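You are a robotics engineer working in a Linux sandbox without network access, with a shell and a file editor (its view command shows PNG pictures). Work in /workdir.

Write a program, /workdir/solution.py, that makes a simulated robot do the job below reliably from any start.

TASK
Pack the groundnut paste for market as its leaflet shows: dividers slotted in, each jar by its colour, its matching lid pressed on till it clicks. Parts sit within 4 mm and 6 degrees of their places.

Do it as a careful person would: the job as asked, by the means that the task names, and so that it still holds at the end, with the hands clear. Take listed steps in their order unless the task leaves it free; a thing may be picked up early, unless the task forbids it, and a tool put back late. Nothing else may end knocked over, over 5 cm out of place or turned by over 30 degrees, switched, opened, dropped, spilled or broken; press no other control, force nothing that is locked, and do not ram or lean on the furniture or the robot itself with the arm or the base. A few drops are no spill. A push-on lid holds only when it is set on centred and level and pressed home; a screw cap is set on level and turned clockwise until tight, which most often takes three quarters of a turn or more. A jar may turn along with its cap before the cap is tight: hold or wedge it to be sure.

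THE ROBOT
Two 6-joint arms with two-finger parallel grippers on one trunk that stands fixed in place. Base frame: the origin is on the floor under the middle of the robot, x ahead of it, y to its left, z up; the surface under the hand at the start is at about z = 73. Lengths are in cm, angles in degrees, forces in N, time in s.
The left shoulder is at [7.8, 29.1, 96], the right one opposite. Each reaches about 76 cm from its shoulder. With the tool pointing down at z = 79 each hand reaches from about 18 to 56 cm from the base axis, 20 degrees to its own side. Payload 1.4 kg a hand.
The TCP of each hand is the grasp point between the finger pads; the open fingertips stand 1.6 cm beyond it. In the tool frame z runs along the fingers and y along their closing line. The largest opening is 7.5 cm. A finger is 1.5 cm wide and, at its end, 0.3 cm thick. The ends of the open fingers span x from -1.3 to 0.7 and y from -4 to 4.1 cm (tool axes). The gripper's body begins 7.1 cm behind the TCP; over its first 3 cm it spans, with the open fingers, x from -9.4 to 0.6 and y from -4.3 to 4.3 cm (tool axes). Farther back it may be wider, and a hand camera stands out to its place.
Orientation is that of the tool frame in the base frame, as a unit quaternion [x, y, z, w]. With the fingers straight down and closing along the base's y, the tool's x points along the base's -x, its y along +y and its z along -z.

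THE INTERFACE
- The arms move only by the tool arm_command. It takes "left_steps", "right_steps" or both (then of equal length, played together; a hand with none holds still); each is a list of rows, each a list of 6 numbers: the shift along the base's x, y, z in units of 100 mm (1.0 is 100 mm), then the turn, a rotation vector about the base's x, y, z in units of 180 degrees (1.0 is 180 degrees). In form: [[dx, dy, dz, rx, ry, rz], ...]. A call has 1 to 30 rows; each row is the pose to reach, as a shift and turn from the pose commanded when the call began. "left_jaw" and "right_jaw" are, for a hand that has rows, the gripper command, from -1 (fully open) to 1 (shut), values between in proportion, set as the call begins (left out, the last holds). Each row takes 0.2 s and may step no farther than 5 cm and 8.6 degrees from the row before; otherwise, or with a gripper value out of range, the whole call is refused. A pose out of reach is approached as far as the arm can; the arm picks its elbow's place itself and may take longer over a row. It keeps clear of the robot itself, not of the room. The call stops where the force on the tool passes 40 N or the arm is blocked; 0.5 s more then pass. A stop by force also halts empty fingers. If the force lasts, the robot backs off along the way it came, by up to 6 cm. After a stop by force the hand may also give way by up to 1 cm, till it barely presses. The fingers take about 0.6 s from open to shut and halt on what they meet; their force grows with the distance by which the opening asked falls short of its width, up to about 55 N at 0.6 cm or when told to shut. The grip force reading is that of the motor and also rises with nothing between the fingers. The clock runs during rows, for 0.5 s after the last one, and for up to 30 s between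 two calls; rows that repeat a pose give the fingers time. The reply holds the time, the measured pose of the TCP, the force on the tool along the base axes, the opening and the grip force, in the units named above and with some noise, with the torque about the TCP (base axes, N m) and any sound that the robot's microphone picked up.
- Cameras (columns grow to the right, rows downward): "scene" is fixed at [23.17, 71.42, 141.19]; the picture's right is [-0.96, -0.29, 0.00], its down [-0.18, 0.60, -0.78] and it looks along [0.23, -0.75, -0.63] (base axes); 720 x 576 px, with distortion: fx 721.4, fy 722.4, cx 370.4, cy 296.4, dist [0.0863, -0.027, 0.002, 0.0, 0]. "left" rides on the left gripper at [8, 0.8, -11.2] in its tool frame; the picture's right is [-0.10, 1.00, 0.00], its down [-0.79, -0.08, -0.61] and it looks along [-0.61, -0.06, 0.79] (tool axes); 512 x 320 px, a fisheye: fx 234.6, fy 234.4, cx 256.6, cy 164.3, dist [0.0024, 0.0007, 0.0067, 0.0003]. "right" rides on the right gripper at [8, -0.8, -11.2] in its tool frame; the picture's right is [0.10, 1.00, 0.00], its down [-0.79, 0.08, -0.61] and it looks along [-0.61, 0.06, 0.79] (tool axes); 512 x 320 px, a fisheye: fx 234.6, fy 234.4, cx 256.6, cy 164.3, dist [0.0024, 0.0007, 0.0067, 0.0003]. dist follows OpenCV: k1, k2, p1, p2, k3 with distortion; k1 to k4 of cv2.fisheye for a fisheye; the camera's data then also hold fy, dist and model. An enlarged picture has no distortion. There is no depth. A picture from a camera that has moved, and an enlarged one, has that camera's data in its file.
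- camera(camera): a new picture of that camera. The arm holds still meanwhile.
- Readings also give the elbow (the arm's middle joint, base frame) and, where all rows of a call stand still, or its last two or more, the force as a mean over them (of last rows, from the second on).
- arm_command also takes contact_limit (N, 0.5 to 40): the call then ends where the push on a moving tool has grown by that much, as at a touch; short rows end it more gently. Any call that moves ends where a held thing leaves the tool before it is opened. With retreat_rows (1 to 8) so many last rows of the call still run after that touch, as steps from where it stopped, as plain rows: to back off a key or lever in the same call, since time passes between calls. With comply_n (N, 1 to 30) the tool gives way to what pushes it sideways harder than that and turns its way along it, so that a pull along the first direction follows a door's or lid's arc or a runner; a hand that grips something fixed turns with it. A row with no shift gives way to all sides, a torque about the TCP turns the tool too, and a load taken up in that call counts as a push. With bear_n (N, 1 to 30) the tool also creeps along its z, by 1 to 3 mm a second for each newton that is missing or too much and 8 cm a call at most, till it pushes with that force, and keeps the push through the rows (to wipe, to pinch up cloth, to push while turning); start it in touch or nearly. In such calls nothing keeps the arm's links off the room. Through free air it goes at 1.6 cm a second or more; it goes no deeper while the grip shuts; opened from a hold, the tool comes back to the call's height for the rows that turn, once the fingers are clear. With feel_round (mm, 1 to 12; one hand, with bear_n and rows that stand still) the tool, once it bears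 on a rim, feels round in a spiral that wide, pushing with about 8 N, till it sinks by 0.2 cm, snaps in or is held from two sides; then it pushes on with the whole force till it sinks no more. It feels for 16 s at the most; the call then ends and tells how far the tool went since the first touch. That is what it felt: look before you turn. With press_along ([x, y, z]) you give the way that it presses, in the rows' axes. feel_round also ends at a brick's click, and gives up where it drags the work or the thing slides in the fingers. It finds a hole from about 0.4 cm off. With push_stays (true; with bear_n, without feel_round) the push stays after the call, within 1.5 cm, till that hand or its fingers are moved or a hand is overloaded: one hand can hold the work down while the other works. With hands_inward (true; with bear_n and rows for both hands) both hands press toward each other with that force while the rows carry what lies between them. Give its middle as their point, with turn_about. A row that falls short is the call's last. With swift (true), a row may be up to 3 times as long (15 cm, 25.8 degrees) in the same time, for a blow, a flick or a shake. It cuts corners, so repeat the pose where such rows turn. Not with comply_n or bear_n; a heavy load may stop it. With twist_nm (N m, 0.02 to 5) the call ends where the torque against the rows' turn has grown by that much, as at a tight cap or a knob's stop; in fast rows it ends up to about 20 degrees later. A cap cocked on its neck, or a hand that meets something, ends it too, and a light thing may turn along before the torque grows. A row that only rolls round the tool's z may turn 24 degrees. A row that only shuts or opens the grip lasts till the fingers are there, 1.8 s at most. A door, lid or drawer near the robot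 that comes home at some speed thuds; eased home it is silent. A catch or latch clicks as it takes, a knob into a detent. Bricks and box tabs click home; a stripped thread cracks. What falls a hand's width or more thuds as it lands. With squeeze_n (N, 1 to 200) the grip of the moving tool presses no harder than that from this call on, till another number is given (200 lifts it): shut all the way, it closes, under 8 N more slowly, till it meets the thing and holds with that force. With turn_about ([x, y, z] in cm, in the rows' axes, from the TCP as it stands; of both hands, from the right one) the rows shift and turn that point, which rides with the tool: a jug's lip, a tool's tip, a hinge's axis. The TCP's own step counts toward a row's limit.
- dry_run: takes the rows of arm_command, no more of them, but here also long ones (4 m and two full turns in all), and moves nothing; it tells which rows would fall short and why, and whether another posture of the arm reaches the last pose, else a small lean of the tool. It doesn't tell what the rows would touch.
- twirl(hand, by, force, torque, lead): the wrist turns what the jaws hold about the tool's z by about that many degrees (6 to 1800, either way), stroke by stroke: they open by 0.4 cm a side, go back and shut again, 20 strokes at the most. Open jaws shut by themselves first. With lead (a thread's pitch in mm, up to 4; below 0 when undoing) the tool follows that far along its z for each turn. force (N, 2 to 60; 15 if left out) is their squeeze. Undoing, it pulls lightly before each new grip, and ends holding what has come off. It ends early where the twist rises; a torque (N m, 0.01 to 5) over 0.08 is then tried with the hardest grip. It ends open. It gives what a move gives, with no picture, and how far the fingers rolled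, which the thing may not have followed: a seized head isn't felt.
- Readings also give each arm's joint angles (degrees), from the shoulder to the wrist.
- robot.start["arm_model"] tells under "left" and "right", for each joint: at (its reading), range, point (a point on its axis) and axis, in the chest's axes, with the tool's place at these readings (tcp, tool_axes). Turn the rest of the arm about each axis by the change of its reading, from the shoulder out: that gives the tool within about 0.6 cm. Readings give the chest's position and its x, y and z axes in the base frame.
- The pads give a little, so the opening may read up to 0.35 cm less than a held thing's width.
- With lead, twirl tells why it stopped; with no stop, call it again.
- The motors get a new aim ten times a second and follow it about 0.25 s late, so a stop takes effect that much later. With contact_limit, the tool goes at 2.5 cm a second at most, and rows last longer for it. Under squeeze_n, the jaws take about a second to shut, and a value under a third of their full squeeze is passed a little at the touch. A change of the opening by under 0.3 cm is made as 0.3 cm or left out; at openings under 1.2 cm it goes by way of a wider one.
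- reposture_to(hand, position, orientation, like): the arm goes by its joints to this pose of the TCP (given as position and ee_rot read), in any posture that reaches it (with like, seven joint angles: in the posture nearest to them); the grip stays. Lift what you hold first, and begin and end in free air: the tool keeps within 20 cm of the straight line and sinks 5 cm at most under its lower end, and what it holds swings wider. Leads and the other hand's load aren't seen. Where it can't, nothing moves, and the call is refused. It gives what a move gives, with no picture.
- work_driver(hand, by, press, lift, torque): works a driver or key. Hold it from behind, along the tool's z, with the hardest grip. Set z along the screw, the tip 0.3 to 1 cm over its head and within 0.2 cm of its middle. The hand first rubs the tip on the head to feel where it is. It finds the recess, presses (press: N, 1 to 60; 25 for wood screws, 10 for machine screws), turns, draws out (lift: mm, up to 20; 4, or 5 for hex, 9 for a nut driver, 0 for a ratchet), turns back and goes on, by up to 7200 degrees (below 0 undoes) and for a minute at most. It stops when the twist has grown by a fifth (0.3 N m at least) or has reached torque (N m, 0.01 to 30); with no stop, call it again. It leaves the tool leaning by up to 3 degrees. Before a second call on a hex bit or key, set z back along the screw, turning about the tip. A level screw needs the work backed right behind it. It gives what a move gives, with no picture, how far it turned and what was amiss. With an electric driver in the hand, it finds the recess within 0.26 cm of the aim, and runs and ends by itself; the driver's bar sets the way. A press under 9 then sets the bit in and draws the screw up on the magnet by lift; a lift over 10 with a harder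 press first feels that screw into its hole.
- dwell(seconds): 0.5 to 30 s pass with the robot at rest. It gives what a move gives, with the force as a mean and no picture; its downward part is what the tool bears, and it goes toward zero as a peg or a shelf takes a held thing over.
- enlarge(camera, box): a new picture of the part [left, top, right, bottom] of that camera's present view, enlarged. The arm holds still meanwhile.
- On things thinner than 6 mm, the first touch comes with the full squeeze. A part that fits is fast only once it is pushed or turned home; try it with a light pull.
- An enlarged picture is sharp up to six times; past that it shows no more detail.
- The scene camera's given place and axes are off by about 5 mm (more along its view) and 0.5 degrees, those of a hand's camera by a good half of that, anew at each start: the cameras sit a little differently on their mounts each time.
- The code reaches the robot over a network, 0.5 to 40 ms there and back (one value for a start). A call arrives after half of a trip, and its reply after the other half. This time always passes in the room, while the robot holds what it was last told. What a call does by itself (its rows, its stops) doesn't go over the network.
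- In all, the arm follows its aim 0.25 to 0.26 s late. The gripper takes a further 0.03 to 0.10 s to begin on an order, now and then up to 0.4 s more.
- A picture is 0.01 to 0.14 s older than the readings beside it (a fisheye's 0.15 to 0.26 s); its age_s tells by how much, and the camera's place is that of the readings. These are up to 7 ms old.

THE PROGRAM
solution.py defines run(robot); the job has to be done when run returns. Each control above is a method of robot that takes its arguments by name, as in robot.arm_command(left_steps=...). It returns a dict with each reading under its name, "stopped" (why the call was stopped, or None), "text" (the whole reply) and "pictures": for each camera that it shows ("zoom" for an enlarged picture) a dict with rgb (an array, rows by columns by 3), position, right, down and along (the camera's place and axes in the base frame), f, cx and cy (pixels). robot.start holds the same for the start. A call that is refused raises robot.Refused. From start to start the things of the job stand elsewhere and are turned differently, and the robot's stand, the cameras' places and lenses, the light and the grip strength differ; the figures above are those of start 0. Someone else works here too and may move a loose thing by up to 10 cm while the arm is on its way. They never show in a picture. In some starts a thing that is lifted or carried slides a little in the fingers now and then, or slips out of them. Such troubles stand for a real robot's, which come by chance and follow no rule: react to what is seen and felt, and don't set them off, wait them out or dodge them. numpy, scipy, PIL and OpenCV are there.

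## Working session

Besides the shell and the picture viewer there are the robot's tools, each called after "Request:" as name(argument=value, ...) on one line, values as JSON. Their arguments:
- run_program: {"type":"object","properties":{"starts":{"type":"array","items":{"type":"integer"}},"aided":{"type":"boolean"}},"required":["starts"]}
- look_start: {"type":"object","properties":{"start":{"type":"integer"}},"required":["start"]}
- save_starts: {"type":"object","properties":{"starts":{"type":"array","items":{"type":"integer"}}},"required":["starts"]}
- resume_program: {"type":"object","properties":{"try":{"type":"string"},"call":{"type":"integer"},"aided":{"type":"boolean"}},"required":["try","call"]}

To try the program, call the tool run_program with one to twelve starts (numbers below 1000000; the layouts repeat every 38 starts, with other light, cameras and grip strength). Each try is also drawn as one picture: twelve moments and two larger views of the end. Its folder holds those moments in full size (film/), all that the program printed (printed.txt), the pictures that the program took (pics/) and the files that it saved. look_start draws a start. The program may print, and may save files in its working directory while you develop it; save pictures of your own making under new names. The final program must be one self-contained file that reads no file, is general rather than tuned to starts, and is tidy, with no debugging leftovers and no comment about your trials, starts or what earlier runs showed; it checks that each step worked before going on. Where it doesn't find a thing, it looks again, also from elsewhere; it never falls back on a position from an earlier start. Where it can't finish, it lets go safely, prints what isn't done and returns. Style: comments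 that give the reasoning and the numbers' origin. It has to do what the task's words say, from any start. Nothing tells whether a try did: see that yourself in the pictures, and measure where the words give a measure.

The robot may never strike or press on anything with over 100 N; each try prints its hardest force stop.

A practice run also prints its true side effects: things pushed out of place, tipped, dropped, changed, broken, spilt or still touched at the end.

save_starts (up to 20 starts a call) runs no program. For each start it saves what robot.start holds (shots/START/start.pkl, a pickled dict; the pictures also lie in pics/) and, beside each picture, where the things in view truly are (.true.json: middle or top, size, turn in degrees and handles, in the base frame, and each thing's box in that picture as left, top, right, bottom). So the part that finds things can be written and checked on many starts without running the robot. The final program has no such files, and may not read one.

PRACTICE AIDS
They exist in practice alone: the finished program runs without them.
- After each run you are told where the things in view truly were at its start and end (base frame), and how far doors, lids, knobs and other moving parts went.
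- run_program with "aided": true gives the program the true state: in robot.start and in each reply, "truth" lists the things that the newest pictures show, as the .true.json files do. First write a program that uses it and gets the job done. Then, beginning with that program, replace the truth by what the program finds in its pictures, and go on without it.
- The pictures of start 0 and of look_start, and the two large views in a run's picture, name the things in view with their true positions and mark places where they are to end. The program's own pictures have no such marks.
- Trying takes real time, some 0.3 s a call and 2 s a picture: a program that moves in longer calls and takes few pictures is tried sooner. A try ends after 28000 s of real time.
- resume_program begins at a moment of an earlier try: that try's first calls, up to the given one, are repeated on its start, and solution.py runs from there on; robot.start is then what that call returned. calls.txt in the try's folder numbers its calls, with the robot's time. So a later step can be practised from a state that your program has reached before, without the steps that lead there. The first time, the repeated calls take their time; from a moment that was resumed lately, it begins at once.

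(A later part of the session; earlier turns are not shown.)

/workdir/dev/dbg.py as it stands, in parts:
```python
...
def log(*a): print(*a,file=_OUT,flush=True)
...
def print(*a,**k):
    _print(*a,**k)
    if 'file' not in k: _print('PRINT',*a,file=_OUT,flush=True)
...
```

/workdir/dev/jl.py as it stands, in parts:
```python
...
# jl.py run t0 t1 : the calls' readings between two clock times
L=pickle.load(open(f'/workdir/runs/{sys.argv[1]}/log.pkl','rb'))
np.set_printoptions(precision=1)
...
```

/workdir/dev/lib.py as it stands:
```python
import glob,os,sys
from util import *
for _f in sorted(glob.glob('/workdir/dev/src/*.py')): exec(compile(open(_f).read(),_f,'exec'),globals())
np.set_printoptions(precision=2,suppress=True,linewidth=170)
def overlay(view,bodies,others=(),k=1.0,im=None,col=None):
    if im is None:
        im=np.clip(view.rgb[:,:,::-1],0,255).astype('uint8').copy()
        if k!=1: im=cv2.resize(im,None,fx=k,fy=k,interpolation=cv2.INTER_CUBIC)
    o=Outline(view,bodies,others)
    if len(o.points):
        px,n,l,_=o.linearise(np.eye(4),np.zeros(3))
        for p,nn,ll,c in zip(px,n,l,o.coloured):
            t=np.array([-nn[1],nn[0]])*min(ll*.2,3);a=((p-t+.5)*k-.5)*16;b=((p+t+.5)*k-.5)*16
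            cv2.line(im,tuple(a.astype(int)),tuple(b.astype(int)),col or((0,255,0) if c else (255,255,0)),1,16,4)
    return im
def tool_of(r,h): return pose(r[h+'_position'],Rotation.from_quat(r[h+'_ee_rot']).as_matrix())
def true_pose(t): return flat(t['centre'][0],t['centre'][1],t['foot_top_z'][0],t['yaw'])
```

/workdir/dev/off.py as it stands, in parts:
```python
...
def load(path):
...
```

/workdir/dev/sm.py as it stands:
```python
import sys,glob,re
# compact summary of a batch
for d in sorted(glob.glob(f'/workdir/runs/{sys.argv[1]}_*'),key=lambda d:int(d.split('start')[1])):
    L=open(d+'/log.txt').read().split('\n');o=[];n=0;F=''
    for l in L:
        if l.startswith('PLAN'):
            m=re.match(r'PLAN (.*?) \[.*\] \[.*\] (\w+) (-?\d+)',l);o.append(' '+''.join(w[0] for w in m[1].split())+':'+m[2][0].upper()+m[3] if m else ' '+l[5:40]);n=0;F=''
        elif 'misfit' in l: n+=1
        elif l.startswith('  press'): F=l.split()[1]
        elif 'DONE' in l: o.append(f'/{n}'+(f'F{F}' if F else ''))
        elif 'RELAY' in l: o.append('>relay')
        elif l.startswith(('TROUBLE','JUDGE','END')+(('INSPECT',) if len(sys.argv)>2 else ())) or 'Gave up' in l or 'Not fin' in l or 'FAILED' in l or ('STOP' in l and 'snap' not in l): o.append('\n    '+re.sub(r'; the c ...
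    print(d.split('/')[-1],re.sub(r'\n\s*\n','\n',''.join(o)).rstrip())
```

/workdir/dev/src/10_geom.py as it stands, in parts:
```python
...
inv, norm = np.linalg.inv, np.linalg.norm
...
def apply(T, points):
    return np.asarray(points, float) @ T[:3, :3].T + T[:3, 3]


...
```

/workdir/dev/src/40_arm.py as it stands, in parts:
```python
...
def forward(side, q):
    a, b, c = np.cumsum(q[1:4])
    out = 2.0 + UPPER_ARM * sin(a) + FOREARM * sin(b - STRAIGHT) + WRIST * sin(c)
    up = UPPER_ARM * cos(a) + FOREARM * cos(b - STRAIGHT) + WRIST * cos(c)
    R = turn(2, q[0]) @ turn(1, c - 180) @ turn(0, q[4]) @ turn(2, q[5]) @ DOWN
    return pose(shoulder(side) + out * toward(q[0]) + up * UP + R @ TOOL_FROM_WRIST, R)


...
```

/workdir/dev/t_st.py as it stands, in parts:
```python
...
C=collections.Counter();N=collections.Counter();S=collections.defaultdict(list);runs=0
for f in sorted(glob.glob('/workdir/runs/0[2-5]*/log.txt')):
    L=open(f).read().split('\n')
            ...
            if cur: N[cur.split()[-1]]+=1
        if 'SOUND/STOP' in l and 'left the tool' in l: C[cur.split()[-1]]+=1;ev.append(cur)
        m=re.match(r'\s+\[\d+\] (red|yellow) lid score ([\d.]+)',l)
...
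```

Request:
run_program(starts=[190,191,193,194,196,197,199,200,201,206,207,209], aided=true)

```text
start 190: the program ran to its end; ended at 1749 s after 901 calls; force stops 0; side effects: none; picture: runs/057_start190/film.png
truly, at the start (base frame, cm): market crate middle [51.3, 2.2, 75.3], turned -89.0 degrees; long divider middle [37.0, 2.7, 75.6], turned -72.0 degrees; short divider middle [29.0, 0.0, 75.6], turned -72.0 degrees; short divider middle [33.0, 1.4, 75.6], turned -72.0 degrees; smooth paste jar middle [61.7, 19.0, 76.1], turned -107.0 degrees; smooth paste jar middle [51.1, 30.3, 76.1], turned 172.0 degrees; smooth paste jar middle [37.3, 16.7, 76.1], turned -86.0 degrees; crunchy paste jar middle [63.3, 27.7, 76.1], turned 46.0 degrees; crunchy paste jar middle [51.9, 17.4, 76.1], turned -91.0 degrees; crunchy paste jar middle [39.0, 26.3, 76.1], turned -55.0 degrees; jar lid middle [61.2, -25.3, 73.8], turned 93.0 degrees; jar lid middle [53.5, -14.3, 73.8], turned -56.0 degrees; jar lid middle [38.3, -29.6, 73.8], turned -174.0 degrees; jar lid middle [63.3, -14.6, 73.8], turned 36.0 degrees; jar lid middle [46.6, -25.4, 73.8], turned 96.0 degrees; jar lid middle [36.2, -14.7, 73.8], turned -122.0 degrees
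truly, at the end (base frame, cm): market crate middle [49.9, 2.5, 75.3], turned -87.0 degrees; long divider middle [50.0, 2.5, 75.6], turned -87.0 degrees; short divider middle [50.2, -0.9, 75.6], turned 3.0 degrees; short divider middle [49.9, 5.7, 75.6], turned 3.0 degrees; smooth paste jar middle [46.2, 9.0, 76.9], turned -144.0 degrees; smooth paste jar middle [46.7, 2.1, 76.9], turned 126.0 degrees; smooth paste jar middle [47.1, -4.5, 76.9], turned -99.0 degrees; crunchy paste jar middle [53.1, 2.5, 76.9], turned 11.0 degrees; crunchy paste jar middle [52.9, 9.2, 76.9], turned -113.0 degrees; crunchy paste jar middle [53.7, -4.0, 76.9], turned -93.0 degrees; jar lid middle [46.2, 9.0, 79.6], turned 132.0 degrees; jar lid middle [47.1, -4.5, 79.6], turned -88.0 degrees; jar lid middle [46.7, 2.1, 79.6], turned -136.0 degrees; jar lid middle [53.1, 2.5, 79.6], turned 56.0 degrees; jar lid middle [53.7, -4.0, 79.6], turned 109.0 degrees; jar lid middle [52.9, 9.2, 79.6], turned -91.0 degrees
Trouble: the red jar is not where it was.
The crate is packed.

start 191: the program ran to its end; ended at 1707 s after 891 calls; force stops 0; side effects: none; picture: runs/057_start191/film.png
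truly, at the start (base frame, cm): market crate middle [51.5, -8.5, 75.3], turned -90.0 degrees; long divider middle [38.1, -6.8, 75.6], turned -104.0 degrees; short divider middle [29.9, -4.8, 75.6], turned -104.0 degrees; short divider middle [34.0, -5.8, 75.6], turned -104.0 degrees; smooth paste jar middle [56.3, 7.3, 76.1], turned -15.0 degrees; smooth paste jar middle [47.0, 16.6, 76.1], turned -83.0 degrees; smooth paste jar middle [36.6, 7.9, 76.1], turned 12.0 degrees; crunchy paste jar middle [65.2, 14.3, 76.1], turned -107.0 degrees; crunchy paste jar middle [46.9, 9.1, 76.1], turned 95.0 degrees; crunchy paste jar middle [38.3, 17.9, 76.1], turned -64.0 degrees; jar lid middle [68.7, -39.6, 73.8], turned 142.0 degrees; jar lid middle [48.1, -24.1, 73.8], turned 166.0 degrees; jar lid middle [32.3, -34.4, 73.8], turned 100.0 degrees; jar lid middle [60.2, -25.8, 73.8], turned 70.0 degrees; jar lid middle [56.2, -36.2, 73.8], turned 14.0 degrees; jar lid middle [36.0, -22.2, 73.8], turned 1.0 degrees
truly, at the end (base frame, cm): market crate middle [49.2, -8.4, 75.3], turned -94.0 degrees; long divider middle [49.3, -8.3, 75.6], turned -94.0 degrees; short divider middle [49.5, -5.1, 75.6], turned 176.0 degrees; short divider middle [49.1, -11.7, 75.6], turned 176.0 degrees; smooth paste jar middle [46.0, -8.1, 76.9], turned -37.0 degrees; smooth paste jar middle [46.2, -1.5, 76.9], turned -135.0 degrees; smooth paste jar middle [45.5, -14.7, 76.9], turned -1.0 degrees; crunchy paste jar middle [53.0, -2.0, 76.9], turned -137.0 degrees; crunchy paste jar middle [52.5, -8.6, 76.9], turned 97.0 degrees; crunchy paste jar middle [52.3, -15.1, 76.9], turned -115.0 degrees; jar lid middle [46.0, -8.1, 79.6], turned 169.0 degrees; jar lid middle [46.2, -1.5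, 79.6], turned -148.0 degrees; jar lid middle [45.5, -14.7, 79.6], turned 152.0 degrees; jar lid middle [53.0, -2.0, 79.6], turned 95.0 degrees; jar lid middle [52.3, -15.1, 79.6], turned 8.0 degrees; jar lid middle [52.5, -8.6, 79.6], turned 24.0 degrees
Trouble: the red jar is not where it was.
The crate is packed.

start 193: the program ran to its end; ended at 1657 s after 836 calls; force stops 0; side effects: none; picture: runs/057_start193/film.png
truly, at the start (base frame, cm): market crate middle [48.6, 1.6, 75.3], turned -93.0 degrees; long divider middle [31.2, 0.1, 75.6], turned -58.0 degrees; short divider middle [24.1, -4.2, 75.6], turned -58.0 degrees; short divider middle [27.7, -2.0, 75.6], turned -58.0 degrees; smooth paste jar middle [62.5, 20.9, 76.1], turned 156.0 degrees; smooth paste jar middle [44.5, 26.9, 76.1], turned -85.0 degrees; smooth paste jar middle [30.3, 20.0, 76.1], turned -36.0 degrees; crunchy paste jar middle [53.5, 26.9, 76.1], turned -110.0 degrees; crunchy paste jar middle [48.4, 18.4, 76.1], turned 114.0 degrees; crunchy paste jar middle [36.6, 28.5, 76.1], turned -174.0 degrees; jar lid middle [55.2, -29.3, 73.8], turned 49.0 degrees; jar lid middle [44.3, -14.3, 73.8], turned 5.0 degrees; jar lid middle [32.5, -27.5, 73.8], turned -172.0 degrees; jar lid middle [53.1, -16.4, 73.8], turned 11.0 degrees; jar lid middle [45.0, -26.7, 73.8], turned -15.0 degrees; jar lid middle [31.6, -15.8, 73.8], turned 16.0 degrees
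truly, at the end (base frame, cm): market crate middle [47.7, 2.5, 75.3], turned -93.0 degrees; long divider middle [47.7, 2.6, 75.6], turned -93.0 degrees; short divider middle [47.9, 5.9, 75.6], turned 177.0 degrees; short divider middle [47.6, -0.8, 75.6], turned 177.0 degrees; smooth paste jar middle [44.7, 9.2, 76.9], turned 117.0 degrees; smooth paste jar middle [43.9, -4.0, 76.9], turned -123.0 degrees; smooth paste jar middle [44.4, 2.7, 76.9], turned -83.0 degrees; crunchy paste jar middle [51.1, 2.2, 76.9], turned -142.0 degrees; crunchy paste jar middle [50.7, -4.3, 76.9], turned 78.0 degrees; crunchy paste jar middle [51.3, 8.8, 76.9], turned 145.0 degrees; jar lid middle [44.4, 2.7, 79.6], turned 134.0 degrees; jar lid middle [44.7, 9.2, 79.6], turned 28.0 degrees; jar lid middle [43.9, -4.0, 79.6], turned -178.0 degrees; jar lid middle [51.1, 2.2, 79.6], turned 27.0 degrees; jar lid middle [50.7, -4.3, 79.6], turned -19.0 degrees; jar lid middle [51.3, 8.8, 79.6], turned 32.0 degrees
Trouble: the fingers closed to 0.0 cm on the yellow jar.
The crate is packed.

start 194: the program ran to its end; ended at 1762 s after 908 calls; force stops 0; side effects: none; picture: runs/057_start194/film.png
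truly, at the start (base frame, cm): market crate middle [46.5, 11.5, 75.3], turned -90.0 degrees; long divider middle [34.4, 13.2, 75.6], turned -102.0 degrees; short divider middle [26.1, 14.9, 75.6], turned -102.0 degrees; short divider middle [30.2, 14.1, 75.6], turned -102.0 degrees; smooth paste jar middle [58.6, 28.1, 76.1], turned 115.0 degrees; smooth paste jar middle [44.8, 36.9, 76.1], turned -91.0 degrees; smooth paste jar middle [36.3, 29.0, 76.1], turned -64.0 degrees; crunchy paste jar middle [54.1, 36.6, 76.1], turned -106.0 degrees; crunchy paste jar middle [49.4, 28.3, 76.1], turned -14.0 degrees; crunchy paste jar middle [26.1, 28.3, 76.1], turned -68.0 degrees; jar lid middle [64.5, -18.6, 73.8], turned 176.0 degrees; jar lid middle [53.2, -9.3, 73.8], turned -47.0 degrees; jar lid middle [24.2, -10.8, 73.8], turned -23.0 degrees; jar lid middle [59.1, 2.6, 73.8], turned -121.0 degrees; jar lid middle [43.0, -11.2, 73.8], turned 36.0 degrees; jar lid middle [29.0, -2.3, 73.8], turned 78.0 degrees
truly, at the end (base frame, cm): market crate middle [44.4, 12.3, 75.3], turned -90.0 degrees; long divider middle [44.4, 12.3, 75.6], turned -90.0 degrees; short divider middle [44.3, 9.0, 75.6], turned 0.0 degrees; short divider middle [44.4, 15.6, 75.6], turned 0.0 degrees; smooth paste jar middle [41.1, 18.9, 76.9], turned 71.0 degrees; smooth paste jar middle [41.0, 12.4, 76.9], turned -117.0 degrees; smooth paste jar middle [40.9, 5.6, 76.9], turned -112.0 degrees; crunchy paste jar middle [47.7, 5.7, 76.9], turned -150.0 degrees; crunchy paste jar middle [47.6, 19.0, 76.9], turned -55.0 degrees; crunchy paste jar middle [47.9, 12.2, 76.9], turned -54.0 degrees; jar lid middle [41.0, 12.4, 79.6], turned -153.0 degrees; jar lid middle [40.9, 5.6, 79.6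], turned -7.0 degrees; jar lid middle [41.1, 18.9, 79.6], turned 26.0 degrees; jar lid middle [47.9, 12.2, 79.6], turned -44.0 degrees; jar lid middle [47.7, 5.7, 79.6], turned 30.0 degrees; jar lid middle [47.6, 19.0, 79.6], turned 117.0 degrees
The crate is packed.

start 196: the program ran to its end; ended at 1688 s after 874 calls; force stops 0; side effects: none; picture: runs/057_start196/film.png
truly, at the start (base frame, cm): market crate middle [39.7, 12.0, 75.3], turned -87.0 degrees; long divider middle [26.0, 10.4, 75.6], turned -80.0 degrees; short divider middle [17.7, 9.0, 75.6], turned -80.0 degrees; short divider middle [21.8, 9.7, 75.6], turned -80.0 degrees; smooth paste jar middle [55.0, 14.1, 76.1], turned 172.0 degrees; smooth paste jar middle [40.6, 35.7, 76.1], turned -85.0 degrees; smooth paste jar middle [26.2, 25.5, 76.1], turned -31.0 degrees; crunchy paste jar middle [54.4, 24.5, 76.1], turned 58.0 degrees; crunchy paste jar middle [40.6, 27.8, 76.1], turned -83.0 degrees; crunchy paste jar middle [26.7, 34.5, 76.1], turned -77.0 degrees; jar lid middle [52.2, -14.8, 73.8], turned -61.0 degrees; jar lid middle [36.3, -3.9, 73.8], turned -91.0 degrees; jar lid middle [32.0, -14.1, 73.8], turned 92.0 degrees; jar lid middle [55.5, -4.7, 73.8], turned -154.0 degrees; jar lid middle [40.1, -11.4, 73.8], turned -6.0 degrees; jar lid middle [26.1, -5.9, 73.8], turned -85.0 degrees
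truly, at the end (base frame, cm): market crate middle [38.7, 12.7, 75.3], turned -85.0 degrees; long divider middle [38.8, 12.7, 75.6], turned -85.0 degrees; short divider middle [39.0, 9.4, 75.6], turned -175.0 degrees; short divider middle [38.4, 15.9, 75.6], turned 6.0 degrees; smooth paste jar middle [34.8, 19.0, 76.9], turned 153.0 degrees; smooth paste jar middle [36.0, 5.9, 76.9], turned -118.0 degrees; smooth paste jar middle [35.4, 12.3, 76.9], turned -144.0 degrees; crunchy paste jar middle [41.9, 13.0, 76.9], turned 41.0 degrees; crunchy paste jar middle [42.6, 6.5, 76.9], turned -118.0 degrees; crunchy paste jar middle [41.3, 19.6, 76.9], turned 155.0 degrees; jar lid middle [36.0, 5.9, 79.6], turned -19.0 degrees; jar lid middle [34.8, 19.0, 79.6], turned -64.0 degrees; jar lid middle [35.4, 12.3, 79.6], turned 144.0 degrees; jar lid middle [42.6, 6.5, 79.6], turned -135.0 degrees; jar lid middle [41.3, 19.6, 79.6], turned 66.0 degrees; jar lid middle [41.9, 13.0, 79.6], turned -30.0 degrees
The crate is packed.

start 197: the program ran to its end; ended at 1810 s after 919 calls; force stops 0; side effects: none; picture: runs/057_start197/film.png
truly, at the start (base frame, cm): market crate middle [56.2, -9.5, 75.3], turned -90.0 degrees; long divider middle [41.6, -7.7, 75.6], turned -99.0 degrees; short divider middle [33.2, -6.5, 75.6], turned -99.0 degrees; short divider middle [37.4, -7.1, 75.6], turned -99.0 degrees; smooth paste jar middle [64.2, 6.5, 76.1], turned 8.0 degrees; smooth paste jar middle [62.0, 16.4, 76.1], turned -86.0 degrees; smooth paste jar middle [44.6, 7.6, 76.1], turned -73.0 degrees; crunchy paste jar middle [71.9, 21.5, 76.1], turned 112.0 degrees; crunchy paste jar middle [55.1, 6.3, 76.1], turned -100.0 degrees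; crunchy paste jar middle [36.1, 15.4, 76.1], turned -68.0 degrees; jar lid middle [63.3, -30.0, 73.8], turned -71.0 degrees; jar lid middle [53.3, -27.2, 73.8], turned -4.0 degrees; jar lid middle [45.7, -36.6, 73.8], turned -178.0 degrees; jar lid middle [68.6, -14.7, 73.8], turned -168.0 degrees; jar lid middle [55.6, -39.2, 73.8], turned -84.0 degrees; jar lid middle [42.0, -26.7, 73.8], turned 122.0 degrees
truly, at the end (base frame, cm): market crate middle [54.2, -10.0, 75.3], turned -93.0 degrees; long divider middle [54.3, -10.0, 75.6], turned -93.0 degrees; short divider middle [54.4, -6.7, 75.6], turned 177.0 degrees; short divider middle [54.1, -13.4, 75.6], turned 177.0 degrees; smooth paste jar middle [51.0, -9.8, 76.9], turned -21.0 degrees; smooth paste jar middle [51.5, -3.2, 76.9], turned -119.0 degrees; smooth paste jar middle [50.6, -16.6, 76.9], turned -78.0 degrees; crunchy paste jar middle [58.0, -3.6, 76.9], turned 71.0 degrees; crunchy paste jar middle [57.2, -16.8, 76.9], turned -98.0 degrees; crunchy paste jar middle [57.5, -10.3, 76.9], turned -86.0 degrees; jar lid middle [51.5, -3.2, 79.6], turned -38.0 degrees; jar lid middle [51.0, -9.8, 79.6], turned 14.0 degrees; jar lid middle [50.6, -16.5, 79.7], turned 161.0 degrees; jar lid middle [57.5, -10.3, 79.6], turned -157.0 degrees; jar lid middle [58.0, -3.6, 79.6], turned 34.0 degrees; jar lid middle [57.2, -16.8, 79.6], turned 133.0 degrees
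The crate is packed.

start 199: the program ran to its end; ended at 1863 s after 917 calls; force stops 0; side effects: none; picture: runs/057_start199/film.png
truly, at the start (base frame, cm): market crate middle [56.5, 1.5, 75.3], turned -90.0 degrees; long divider middle [44.3, 1.4, 75.6], turned -86.0 degrees; short divider middle [35.9, 0.8, 75.6], turned -86.0 degrees; short divider middle [40.1, 1.1, 75.6], turned -86.0 degrees; smooth paste jar middle [68.1, 17.9, 76.1], turned -35.0 degrees; smooth paste jar middle [55.2, 27.7, 76.1], turned 171.0 degrees; smooth paste jar middle [42.0, 16.6, 76.1], turned 13.0 degrees; crunchy paste jar middle [74.2, 27.3, 76.1], turned -178.0 degrees; crunchy paste jar middle [50.3, 17.7, 76.1], turned -100.0 degrees; crunchy paste jar middle [41.7, 26.3, 76.1], turned -51.0 degrees; jar lid middle [74.8, -29.2, 73.8], turned 162.0 degrees; jar lid middle [55.5, -15.8, 73.8], turned 27.0 degrees; jar lid middle [41.4, -22.5, 73.8], turned 1.0 degrees; jar lid middle [64.9, -16.6, 73.8], turned -7.0 degrees; jar lid middle [65.0, -26.8, 73.8], turned 32.0 degrees; jar lid middle [36.4, -13.5, 73.8], turned 9.0 degrees
truly, at the end (base frame, cm): market crate middle [51.1, 3.5, 75.3], turned -88.0 degrees; long divider middle [51.1, 3.5, 75.6], turned -88.0 degrees; short divider middle [50.9, 6.9, 75.6], turned 2.0 degrees; short divider middle [51.2, 0.2, 75.6], turned -178.0 degrees; smooth paste jar middle [47.7, 10.1, 76.9], turned -78.0 degrees; smooth paste jar middle [48.0, -3.2, 76.9], turned 129.0 degrees; smooth paste jar middle [47.8, 3.5, 76.9], turned -10.0 degrees; crunchy paste jar middle [54.6, -3.0, 76.9], turned 142.0 degrees; crunchy paste jar middle [54.5, 3.6, 76.9], turned -87.0 degrees; crunchy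 paste jar middle [54.1, 10.3, 76.9], turned -89.0 degrees; jar lid middle [47.7, 10.1, 79.6], turned -84.0 degrees; jar lid middle [47.8, 3.5, 79.6], turned 48.0 degrees; jar lid middle [48.0, -3.2, 79.6], turned 42.0 degrees; jar lid middle [54.5, 3.6, 79.6], turned 18.0 degrees; jar lid middle [54.6, -3.0, 79.6], turned 59.0 degrees; jar lid middle [54.1, 10.3, 79.6], turned 42.0 degrees
The crate is packed.

start 200: the program ran to its end; ended at 1770 s after 907 calls; force stops 0; side effects: none; picture: runs/057_start200/film.png
truly, at the start (base frame, cm): market crate middle [49.6, 5.0, 75.3], turned -92.0 degrees; long divider middle [38.0, 7.1, 75.6], turned -85.0 degrees; short divider middle [29.6, 6.4, 75.6], turned -85.0 degrees; short divider middle [33.8, 6.7, 75.6], turned -85.0 degrees; smooth paste jar middle [62.3, 22.0, 76.1], turned -110.0 degrees; smooth paste jar middle [54.2, 31.8, 76.1], turned -79.0 degrees; smooth paste jar middle [38.7, 23.4, 76.1], turned 3.0 degrees; crunchy paste jar middle [62.9, 31.5, 76.1], turned 50.0 degrees; crunchy paste jar middle [53.5, 22.8, 76.1], turned -75.0 degrees; crunchy paste jar middle [30.1, 24.6, 76.1], turned -44.0 degrees; jar lid middle [70.8, -19.0, 73.8], turned 98.0 degrees; jar lid middle [48.6, -11.5, 73.8], turned 6.0 degrees; jar lid middle [32.3, -17.4, 73.8], turned 98.0 degrees; jar lid middle [57.6, -12.1, 73.8], turned 159.0 degrees; jar lid middle [50.6, -22.1, 73.8], turned -30.0 degrees; jar lid middle [33.7, -7.6, 73.8], turned 5.0 degrees
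truly, at the end (base frame, cm): market crate middle [48.1, 6.0, 75.3], turned -92.0 degrees; long divider middle [48.1, 6.0, 75.6], turned -92.0 degrees; short divider middle [48.2, 9.3, 75.6], turned -2.0 degrees; short divider middle [47.9, 2.7, 75.6], turned -2.0 degrees; smooth paste jar middle [45.1, 12.6, 76.9], turned -148.0 degrees; smooth paste jar middle [44.4, -0.5, 76.9], turned -123.0 degrees; smooth paste jar middle [44.7, 6.2, 76.9], turned -11.0 degrees; crunchy paste jar middle [51.1, -0.8, 76.9], turned 8.0 degrees; crunchy paste jar middle [51.4, 6.0, 76.9], turned -99.0 degrees; crunchy paste jar middle [51.6, 12.6, 76.9], turned -63.0 degrees; jar lid middle [45.1, 12.6, 79.6], turned -174.0 degrees; jar lid middle [44.7, 6.2, 79.6], turned 26.0 degrees; jar lid middle [44.4, -0.5, 79.6], turned 110.0 degrees; jar lid middle [51.1, -0.8, 79.6], turned 153.0 degrees; jar lid middle [51.4, 6.0, 79.6], turned 6.0 degrees; jar lid middle [51.6, 12.6, 79.6], turned 37.0 degrees
The crate is packed.

start 201: the program ran to its end; ended at 1868 s after 952 calls; force stops 0; side effects: none; picture: runs/057_start201/film.png
truly, at the start (base frame, cm): market crate middle [50.4, 2.1, 75.3], turned 1.0 degrees; long divider middle [31.3, 14.6, 75.6], turned -84.0 degrees; short divider middle [23.0, 13.7, 75.6], turned -84.0 degrees; short divider middle [27.2, 14.1, 75.6], turned -84.0 degrees; smooth paste jar middle [60.6, 15.8, 76.1], turned 70.0 degrees; smooth paste jar middle [43.8, 31.1, 76.1], turned -75.0 degrees; smooth paste jar middle [39.8, 18.7, 76.1], turned 27.0 degrees; crunchy paste jar middle [63.2, 28.1, 76.1], turned 171.0 degrees; crunchy paste jar middle [54.4, 26.1, 76.1], turned 110.0 degrees; crunchy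 paste jar middle [33.0, 29.8, 76.1], turned 63.0 degrees; jar lid middle [59.9, -23.6, 73.8], turned 120.0 degrees; jar lid middle [34.7, -0.8, 73.8], turned -2.0 degrees; jar lid middle [26.5, -16.1, 73.8], turned 31.0 degrees; jar lid middle [54.2, -12.2, 73.8], turned 54.0 degrees; jar lid middle [38.2, -22.1, 73.8], turned -128.0 degrees; jar lid middle [22.8, -0.7, 73.8], turned -4.0 degrees
truly, at the end (base frame, cm): market crate middle [47.7, 4.1, 75.3], turned 5.0 degrees; long divider middle [47.7, 4.1, 75.6], turned 5.0 degrees; short divider middle [51.1, 4.4, 75.6], turned -85.0 degrees; short divider middle [44.5, 3.8, 75.6], turned -85.0 degrees; smooth paste jar middle [54.5, 1.3, 76.9], turned 40.0 degrees; smooth paste jar middle [41.6, 0.1, 76.9], turned -124.0 degrees; smooth paste jar middle [48.1, 0.7, 76.9], turned 9.0 degrees; crunchy paste jar middle [54.1, 7.9, 76.9], turned 127.0 degrees; crunchy paste jar middle [47.4, 7.3, 76.9], turned 76.0 degrees; crunchy paste jar middle [40.9, 6.7, 76.9], turned 14.0 degrees; jar lid middle [48.1, 0.7, 79.6], turned 151.0 degrees; jar lid middle [54.5, 1.3, 79.6], turned -35.0 degrees; jar lid middle [41.6, 0.1, 79.6], turned 41.0 degrees; jar lid middle [47.4, 7.3, 79.6], turned 77.0 degrees; jar lid middle [40.9, 6.7, 79.6], turned -83.0 degrees; jar lid middle [54.1, 7.9, 79.6], turned 82.0 degrees
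The crate is packed.

start 206: the program ran to its end; ended at 1556 s after 806 calls; force stops 0; side effects: none; picture: runs/057_start206/film.png
truly, at the start (base frame, cm): market crate middle [47.9, -9.3, 75.3], turned -97.0 degrees; long divider middle [33.2, -9.6, 75.6], turned -84.0 degrees; short divider middle [24.8, -10.5, 75.6], turned -84.0 degrees; short divider middle [29.0, -10.0, 75.6], turned -84.0 degrees; smooth paste jar middle [56.6, 8.8, 76.1], turned -31.0 degrees; smooth paste jar middle [44.1, 15.4, 76.1], turned -178.0 degrees; smooth paste jar middle [31.0, 6.7, 76.1], turned -53.0 degrees; crunchy paste jar middle [55.7, 20.2, 76.1], turned -110.0 degrees; crunchy paste jar middle [48.2, 6.8, 76.1], turned -94.0 degrees; crunchy paste jar middle [29.5, 16.0, 76.1], turned -68.0 degrees; jar lid middle [61.8, -36.5, 73.8], turned -18.0 degrees; jar lid middle [44.6, -25.8, 73.8], turned -5.0 degrees; jar lid middle [30.9, -34.1, 73.8], turned -131.0 degrees; jar lid middle [56.3, -27.4, 73.8], turned 11.0 degrees; jar lid middle [51.1, -35.3, 73.8], turned -7.0 degrees; jar lid middle [33.6, -25.3, 73.8], turned 3.0 degrees
truly, at the end (base frame, cm): market crate middle [46.8, -9.9, 75.3], turned -99.0 degrees; long divider middle [46.9, -9.9, 75.6], turned -99.0 degrees; short divider middle [46.3, -13.2, 75.6], turned 171.0 degrees; short divider middle [47.3, -6.7, 75.6], turned -9.0 degrees; smooth paste jar middle [43.4, -9.4, 76.9], turned -64.0 degrees; smooth paste jar middle [44.4, -2.9, 76.9], turned 152.0 degrees; smooth paste jar middle [42.4, -16.0, 76.9], turned -80.0 degrees; crunchy paste jar middle [51.0, -4.0, 76.9], turned -156.0 degrees; crunchy paste jar middle [49.0, -17.1, 76.9], turned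 -100.0 degrees; crunchy paste jar middle [50.2, -10.3, 76.9], turned -133.0 degrees; jar lid middle [43.4, -9.4, 79.6], turned 8.0 degrees; jar lid middle [44.4, -2.9, 79.6], turned 6.0 degrees; jar lid middle [42.4, -16.0, 79.6], turned -90.0 degrees; jar lid middle [51.0, -4.0, 79.7], turned 39.0 degrees; jar lid middle [50.2, -10.3, 79.6], turned 24.0 degrees; jar lid middle [49.0, -17.1, 79.6], turned 23.0 degrees
The crate is packed.

start 207: the program ran to its end; ended at 1511 s after 748 calls; force stops 0; side effects: none; picture: runs/057_start207/film.png
truly, at the start (base frame, cm): market crate middle [46.5, -8.5, 75.3], turned -90.0 degrees; long divider middle [31.2, -6.4, 75.6], turned -62.0 degrees; short divider middle [23.8, -10.4, 75.6], turned -62.0 degrees; short divider middle [27.5, -8.4, 75.6], turned -62.0 degrees; smooth paste jar middle [60.0, 0.9, 76.1], turned 127.0 degrees; smooth paste jar middle [50.9, 19.6, 76.1], turned -75.0 degrees; smooth paste jar middle [34.4, 6.9, 76.1], turned -87.0 degrees; crunchy paste jar middle [58.5, 9.8, 76.1], turned -176.0 degrees; crunchy paste jar middle [48.8, 8.0, 76.1], turned -82.0 degrees; crunchy paste jar middle [24.8, 11.1, 76.1], turned -73.0 degrees; jar lid middle [56.2, -39.0, 73.8], turned -136.0 degrees; jar lid middle [41.6, -24.7, 73.8], turned -94.0 degrees; jar lid middle [29.1, -37.6, 73.8], turned 28.0 degrees; jar lid middle [58.1, -29.3, 73.8], turned 166.0 degrees; jar lid middle [41.1, -37.9, 73.8], turned -31.0 degrees; jar lid middle [27.2, -24.1, 73.8], turned 67.0 degrees
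truly, at the end (base frame, cm): market crate middle [43.8, -9.2, 75.3], turned -89.0 degrees; long divider middle [43.7, -9.2, 75.6], turned -89.0 degrees; short divider middle [43.6, -5.9, 75.6], turned -179.0 degrees; short divider middle [43.8, -12.4, 75.6], turned -179.0 degrees; smooth paste jar middle [40.4, -15.8, 76.9], turned 110.0 degrees; smooth paste jar middle [40.2, -2.6, 76.9], turned -116.0 degrees; smooth paste jar middle [40.4, -9.2, 76.9], turned -114.0 degrees; crunchy paste jar middle [47.1, -9.1, 76.9], turned 158.0 degrees; crunchy paste jar middle [46.9, -2.5, 76.9], turned -106.0 degrees; crunchy paste jar middle [47.3, -15.7, 76.9], turned -55.0 degrees; jar lid middle [40.4, -15.8, 79.6], turned -115.0 degrees; jar lid middle [40.2, -2.6, 79.6], turned -110.0 degrees; jar lid middle [40.4, -9.2, 79.6], turned 149.0 degrees; jar lid middle [46.9, -2.5, 79.6], turned -161.0 degrees; jar lid middle [47.3, -15.7, 79.6], turned -2.0 degrees; jar lid middle [47.1, -9.1, 79.6], turned 40.0 degrees
The crate is packed.

start 209: the program ran to its end; ended at 1657 s after 844 calls; force stops 0; side effects: none; picture: runs/057_start209/film.png
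truly, at the start (base frame, cm): market crate middle [46.5, -8.5, 75.3], turned -90.0 degrees; long divider middle [32.0, -2.3, 75.6], turned -91.0 degrees; short divider middle [23.6, -2.2, 75.6], turned -91.0 degrees; short divider middle [27.8, -2.2, 75.6], turned -91.0 degrees; smooth paste jar middle [61.4, -6.8, 76.1], turned 0.0 degrees; smooth paste jar middle [50.6, 18.9, 76.1], turned 1.0 degrees; smooth paste jar middle [38.2, 7.7, 76.1], turned -165.0 degrees; crunchy paste jar middle [58.9, 9.5, 76.1], turned 1.0 degrees; crunchy paste jar middle [47.2, 11.0, 76.1], turned -7.0 degrees; crunchy paste jar middle [36.8, 18.5, 76.1], turned 179.0 degrees; jar lid middle [61.5, -38.3, 73.8], turned -32.0 degrees; jar lid middle [44.5, -24.6, 73.8], turned 32.0 degrees; jar lid middle [27.8, -30.4, 73.8], turned -98.0 degrees; jar lid middle [56.4, -25.9, 73.8], turned 0.0 degrees; jar lid middle [41.7, -34.5, 73.8], turned 42.0 degrees; jar lid middle [29.4, -17.6, 73.8], turned 29.0 degrees
truly, at the end (base frame, cm): market crate middle [43.5, -8.8, 75.3], turned -92.0 degrees; long divider middle [43.4, -8.8, 75.6], turned -92.0 degrees; short divider middle [43.5, -5.6, 75.6], turned 178.0 degrees; short divider middle [43.3, -12.1, 75.6], turned 178.0 degrees; smooth paste jar middle [40.3, -2.1, 76.9], turned 23.0 degrees; smooth paste jar middle [40.0, -8.6, 76.9], turned -47.0 degrees; smooth paste jar middle [39.9, -15.3, 76.9], turned -177.0 degrees; crunchy paste jar middle [46.8, -8.8, 76.9], turned -38.0 degrees; crunchy paste jar middle [47.0, -2.3, 76.9], turned -25.0 degrees; crunchy paste jar middle [46.5, -15.5, 76.9], turned 129.0 degrees; jar lid middle [40.3, -2.1, 79.6], turned 5.0 degrees; jar lid middle [39.9, -15.3, 79.6], turned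 47.0 degrees; jar lid middle [40.0, -8.6, 79.6], turned 46.0 degrees; jar lid middle [46.8, -8.8, 79.6], turned -46.0 degrees; jar lid middle [46.5, -15.5, 79.6], turned 134.0 degrees; jar lid middle [47.0, -2.3, 79.6], turned 46.0 degrees
The crate is packed.
```

```bash
cd /workdir/dev; python3 sm.py 057 | grep -E "JUDGE|TROUBLE|STOP" | cut -c1-170
```

```text
    TROUBLE the red jar is not where it was take 1793 grip 1746 look 1735 sight 1158 call 189
    JUDGE 15  l1/-0 s2/-0 s2/-0 j1/0 j2/0 j3/0 j2/0 j1/0 j2/0 l1/-0 l3/-0 l2/-0 l2/-0 l2/-0 l1/-0
    TROUBLE the red jar is not where it was take 1793 grip 1746 look 1735 sight 1158 call 256
    JUDGE 15  l1/-0 s1/-0 s1/-0 j1/0 j2/0 j1/0 j1/0 j0/0 j3/0 l1/-0 l2/-0 l1/-0 l1/-0 l3/-0 l0/-0
    TROUBLE the fingers closed to 0.0 cm on the yellow jar <genexpr> 2689 advance 2651 take 1793 grip 1779 call 361
    JUDGE 15  l1/-0 s1/-0 s1/-0 j1/0 j2/0 j0/0 j2/0 j1/0 j1/0 l0/-0 l1/-0 l2/-0 l2/-0 l1/-0 l1/-0
    JUDGE 15  l0/-0 s1/-0 s0/-0 j0/0 j1/0 j2/0 j0/0 j1/0 j2/0 l1/-0 l2/-0 l0/-0 l2/-0 l0/-0 l1/-0
    JUDGE 15  l1/-0 s0/-0 s1/-0 j0/0 j1/0 j1/0 j1/0 j1/0 j1/0 l1/-0 l0/-0 l1/-0 l1/-0 l1/-0 l1/-0
    JUDGE 15  l1/-0 s0/-0 s1/-0 j1/0 j3/0 j2/0 j2/0 j1/0 j1/0 l3/-0 l1/-0 l1/1 l1/-0 l2/-0 l1/-0
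    JUDGE 15  l0/-0 s1/-0 s0/-0 j2/0 j0/0 j1/0 j0/0 j1/0 j1/0 l2/-0 l1/-0 l0/-0 l1/-0 l0/-0 l1/-0
    JUDGE 15  l0/-0 s0/-0 s1/-0 j1/0 j2/0 j1/0 j1/0 j1/0 j1/0 l1/-0 l1/-0 l2/-0 l1/-0 l1/-0 l1/-0
    JUDGE 15  l0/-0 s1/-0 s1/-0 j1/0 j2/0 j2/0 j1/0 j1/0 j1/0 l2/-0 l1/-0 l2/-0 l1/-0 l1/-0 l1/-0
    JUDGE 15  l1/-0 s0/-0 s1/-0 j1/0 j2/0 j1/0 j1/0 j2/0 j2/0 l1/-0 l2/-0 l1/-0 l1/1 l2/-0 l2/-0
    JUDGE 15  l1/-0 s1/-0 s1/-0 j2/0 j2/0 j1/0 j0/0 j1/0 j1/0 l2/-0 l2/-0 l1/-0 l1/-0 l1/-0 l0/-0
    JUDGE 15  l1/-0 s2/-0 s1/-0 j1/0 j2/0 j1/0 j1/0 j0/0 j1/0 l1/-0 l1/-0 l2/-0 l1/-0 l1/-0 l0/-0
```

```bash
cd /workdir/dev; cat > t_sl.py <<'E'
from off import *
import re
for f in sorted(glob.glob('/workdir/runs/0[2-5]*/log.txt')):
    L=open(f).read().split('\n');d=os.path.dirname(f)
    for i,l in enumerate(L):
        if 'SOUND/STOP' in l and 'left the tool' in l:
            try:
                call=int(l.split()[-1]);G=pickle.load(open(d+'/log.pkl','rb'));clock=float(l.split()[-3])
                k=min(range(len(G)),key=lambda j:abs(G[j][5]-clock));p=forward(G[k][0],G[k][2])[:3,3]
                plan=next(x for x in L[i::-1] if x.startswith('PLAN'));s=pickle.load(open(f"{d}/s{plan.split()[-1]}.pkl",'rb'))
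                C=next(t[1] for t in s['things'] if t[0]=='crate');q=apply(inv(C),p)
                tb=next(x for x in L[i:] if x.startswith('TROUBLE'));nx=next((x for x in L[i:] if x.startswith(('PLAN','PRINT Gave'))),'')
                print(d[14:],plan[5:38],'|',l.split('row')[1][:3],re.findall(r"\('(\w+)'",tb)[0],p.round(),'crate',q.round(),'|',nx[5:45])
            except Exception as e: print(d[14:],'?',repr(e)[:40])
E
python3 t_sl.py
```

```text
029_start9 fix [50.43  0.94] [ 0.  -3.3] lef |  8  centre [50.  1. 82.] crate [ 0. -3.  9.] | fix [50.21 -5.63] [ 6.6 -3.3] right 19 0
033_start25 red jar [57.78 15.84] [6.6 3.3] l |  7  travel [55.  6. 89.] crate [-5. -5. 16.] | red jar [60.69 14.03] [6.6 3.3] left 32 
038_start6 red jar [53.01 24.09] [6.6 3.3] l |  5  travel [54. 23. 88.] crate [-11.  16.  15.] | red jar [56.21 23.59] [6.6 3.3] left 12 
039_start20 red jar [42.46 24.62] [0.  3.3] l |  8  travel [47. 14. 89.] crate [-8. -0. 16.] |  Gave up on the step of the red jars. No
046_start21 yellow jar [46.97 30.12] [ 6.6 -3 |  7  take [44. 31. 81.] crate [-27.  -7.   8.] | yellow jar [44.88 30.11] [ 6.6 -3.3] lef
047_start20 yellow jar [44.76 32.4 ] [ 6.6 -3 |  7  take [44. 32. 81.] crate [-26.  -2.   8.] | yellow jar [32.52 26.48] [ 6.6 -3.3] lef
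049_start107 fix [55.82  7.82] [0.  3.3] left  |  8  recover [55.  9. 85.] crate [-1.  3. 12.] | fix [48.29  0.95] [ 6.6 -3.3] left 19 0.
049_start91 yellow jar [41.95 18.68] [-6.6 -3 |  9  travel [51.  8. 87.] crate [ 7. -7. 14.] | stand up [45.42 13.02 72.51] [302.13   0
049_start91 stand up [45.42 13.02 72.51] [302 |  6  travel [44. 14. 87.] crate [15. -9. 14.] | stand up [ 72.6  -13.44  77.76] [  3.75 
050_start5 ? FileNotFoundError(2, 'No such file or di
051_start132 yellow jar [37.93 21.66] [ 6.6 -3 |  5  travel [40. 18. 89.] crate [-10. -14.  16.] | yellow jar [38.02 19.51] [ 6.6 -3.3] lef
051_start138 yellow jar [66.21 25.26] [-6.6 -3 |  6  travel [65. 22. 87.] crate [  1. -22.  14.] | yellow jar [66.38 26.8 ] [-6.6 -3.3] lef
051_start147 red jar [34.88 31.34] [0.  3.3] l |  7  take [36. 31. 81.] crate [-26. -15.   8.] | red jar [34.01 31.27] [0.  3.3] left 26 
055_start154 red jar [59.84  8.12] [-6.6  3.3] |  9  travel [55. -4. 89.] crate [-8.  3. 16.] | stand up fallen [62.91  5.01 72.79] [ 80
055_start154 stand up fallen [51.69  5.47 72.8 |  10 set_right [50.  5. 80.] crate [-16.  -2.   7.] | stand up fallen [51.77  4.32 72.74] [179
055_start154 stand up fallen [51.72  4.71 72.7 |  6  travel [49.  6. 81.] crate [-17.  -3.   8.] | stand up fallen [52.68  4.42 72.9 ] [177
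055_start154 stand up fallen [51.74  5.81 72.8 |  11 set_right [49.  6. 80.] crate [-17.  -3.   7.] | stand up fallen [50.65  5.39 72.78] [177
055_start170 yellow jar [68.52 11.12] [-6.6 -3 |  1  _l [38. 11. 82.] crate [ -1. -13.   9.] | yellow jar [53.87 33.42] [-6.6 -3.3] lef
055_start178 short divider [36.66  3.62] [3.3  |  10 travel [47.  3. 88.] crate [ -2. -11.  15.] |  Gave up on the step of the short divide
056_start154 yellow jar [56.74 16.98] [-6.6 -3 |  10 take [56. 17. 81.] crate [-28.   4.   8.] | yellow jar [57.5  16.32] [-6.6 -3.3] lef
```

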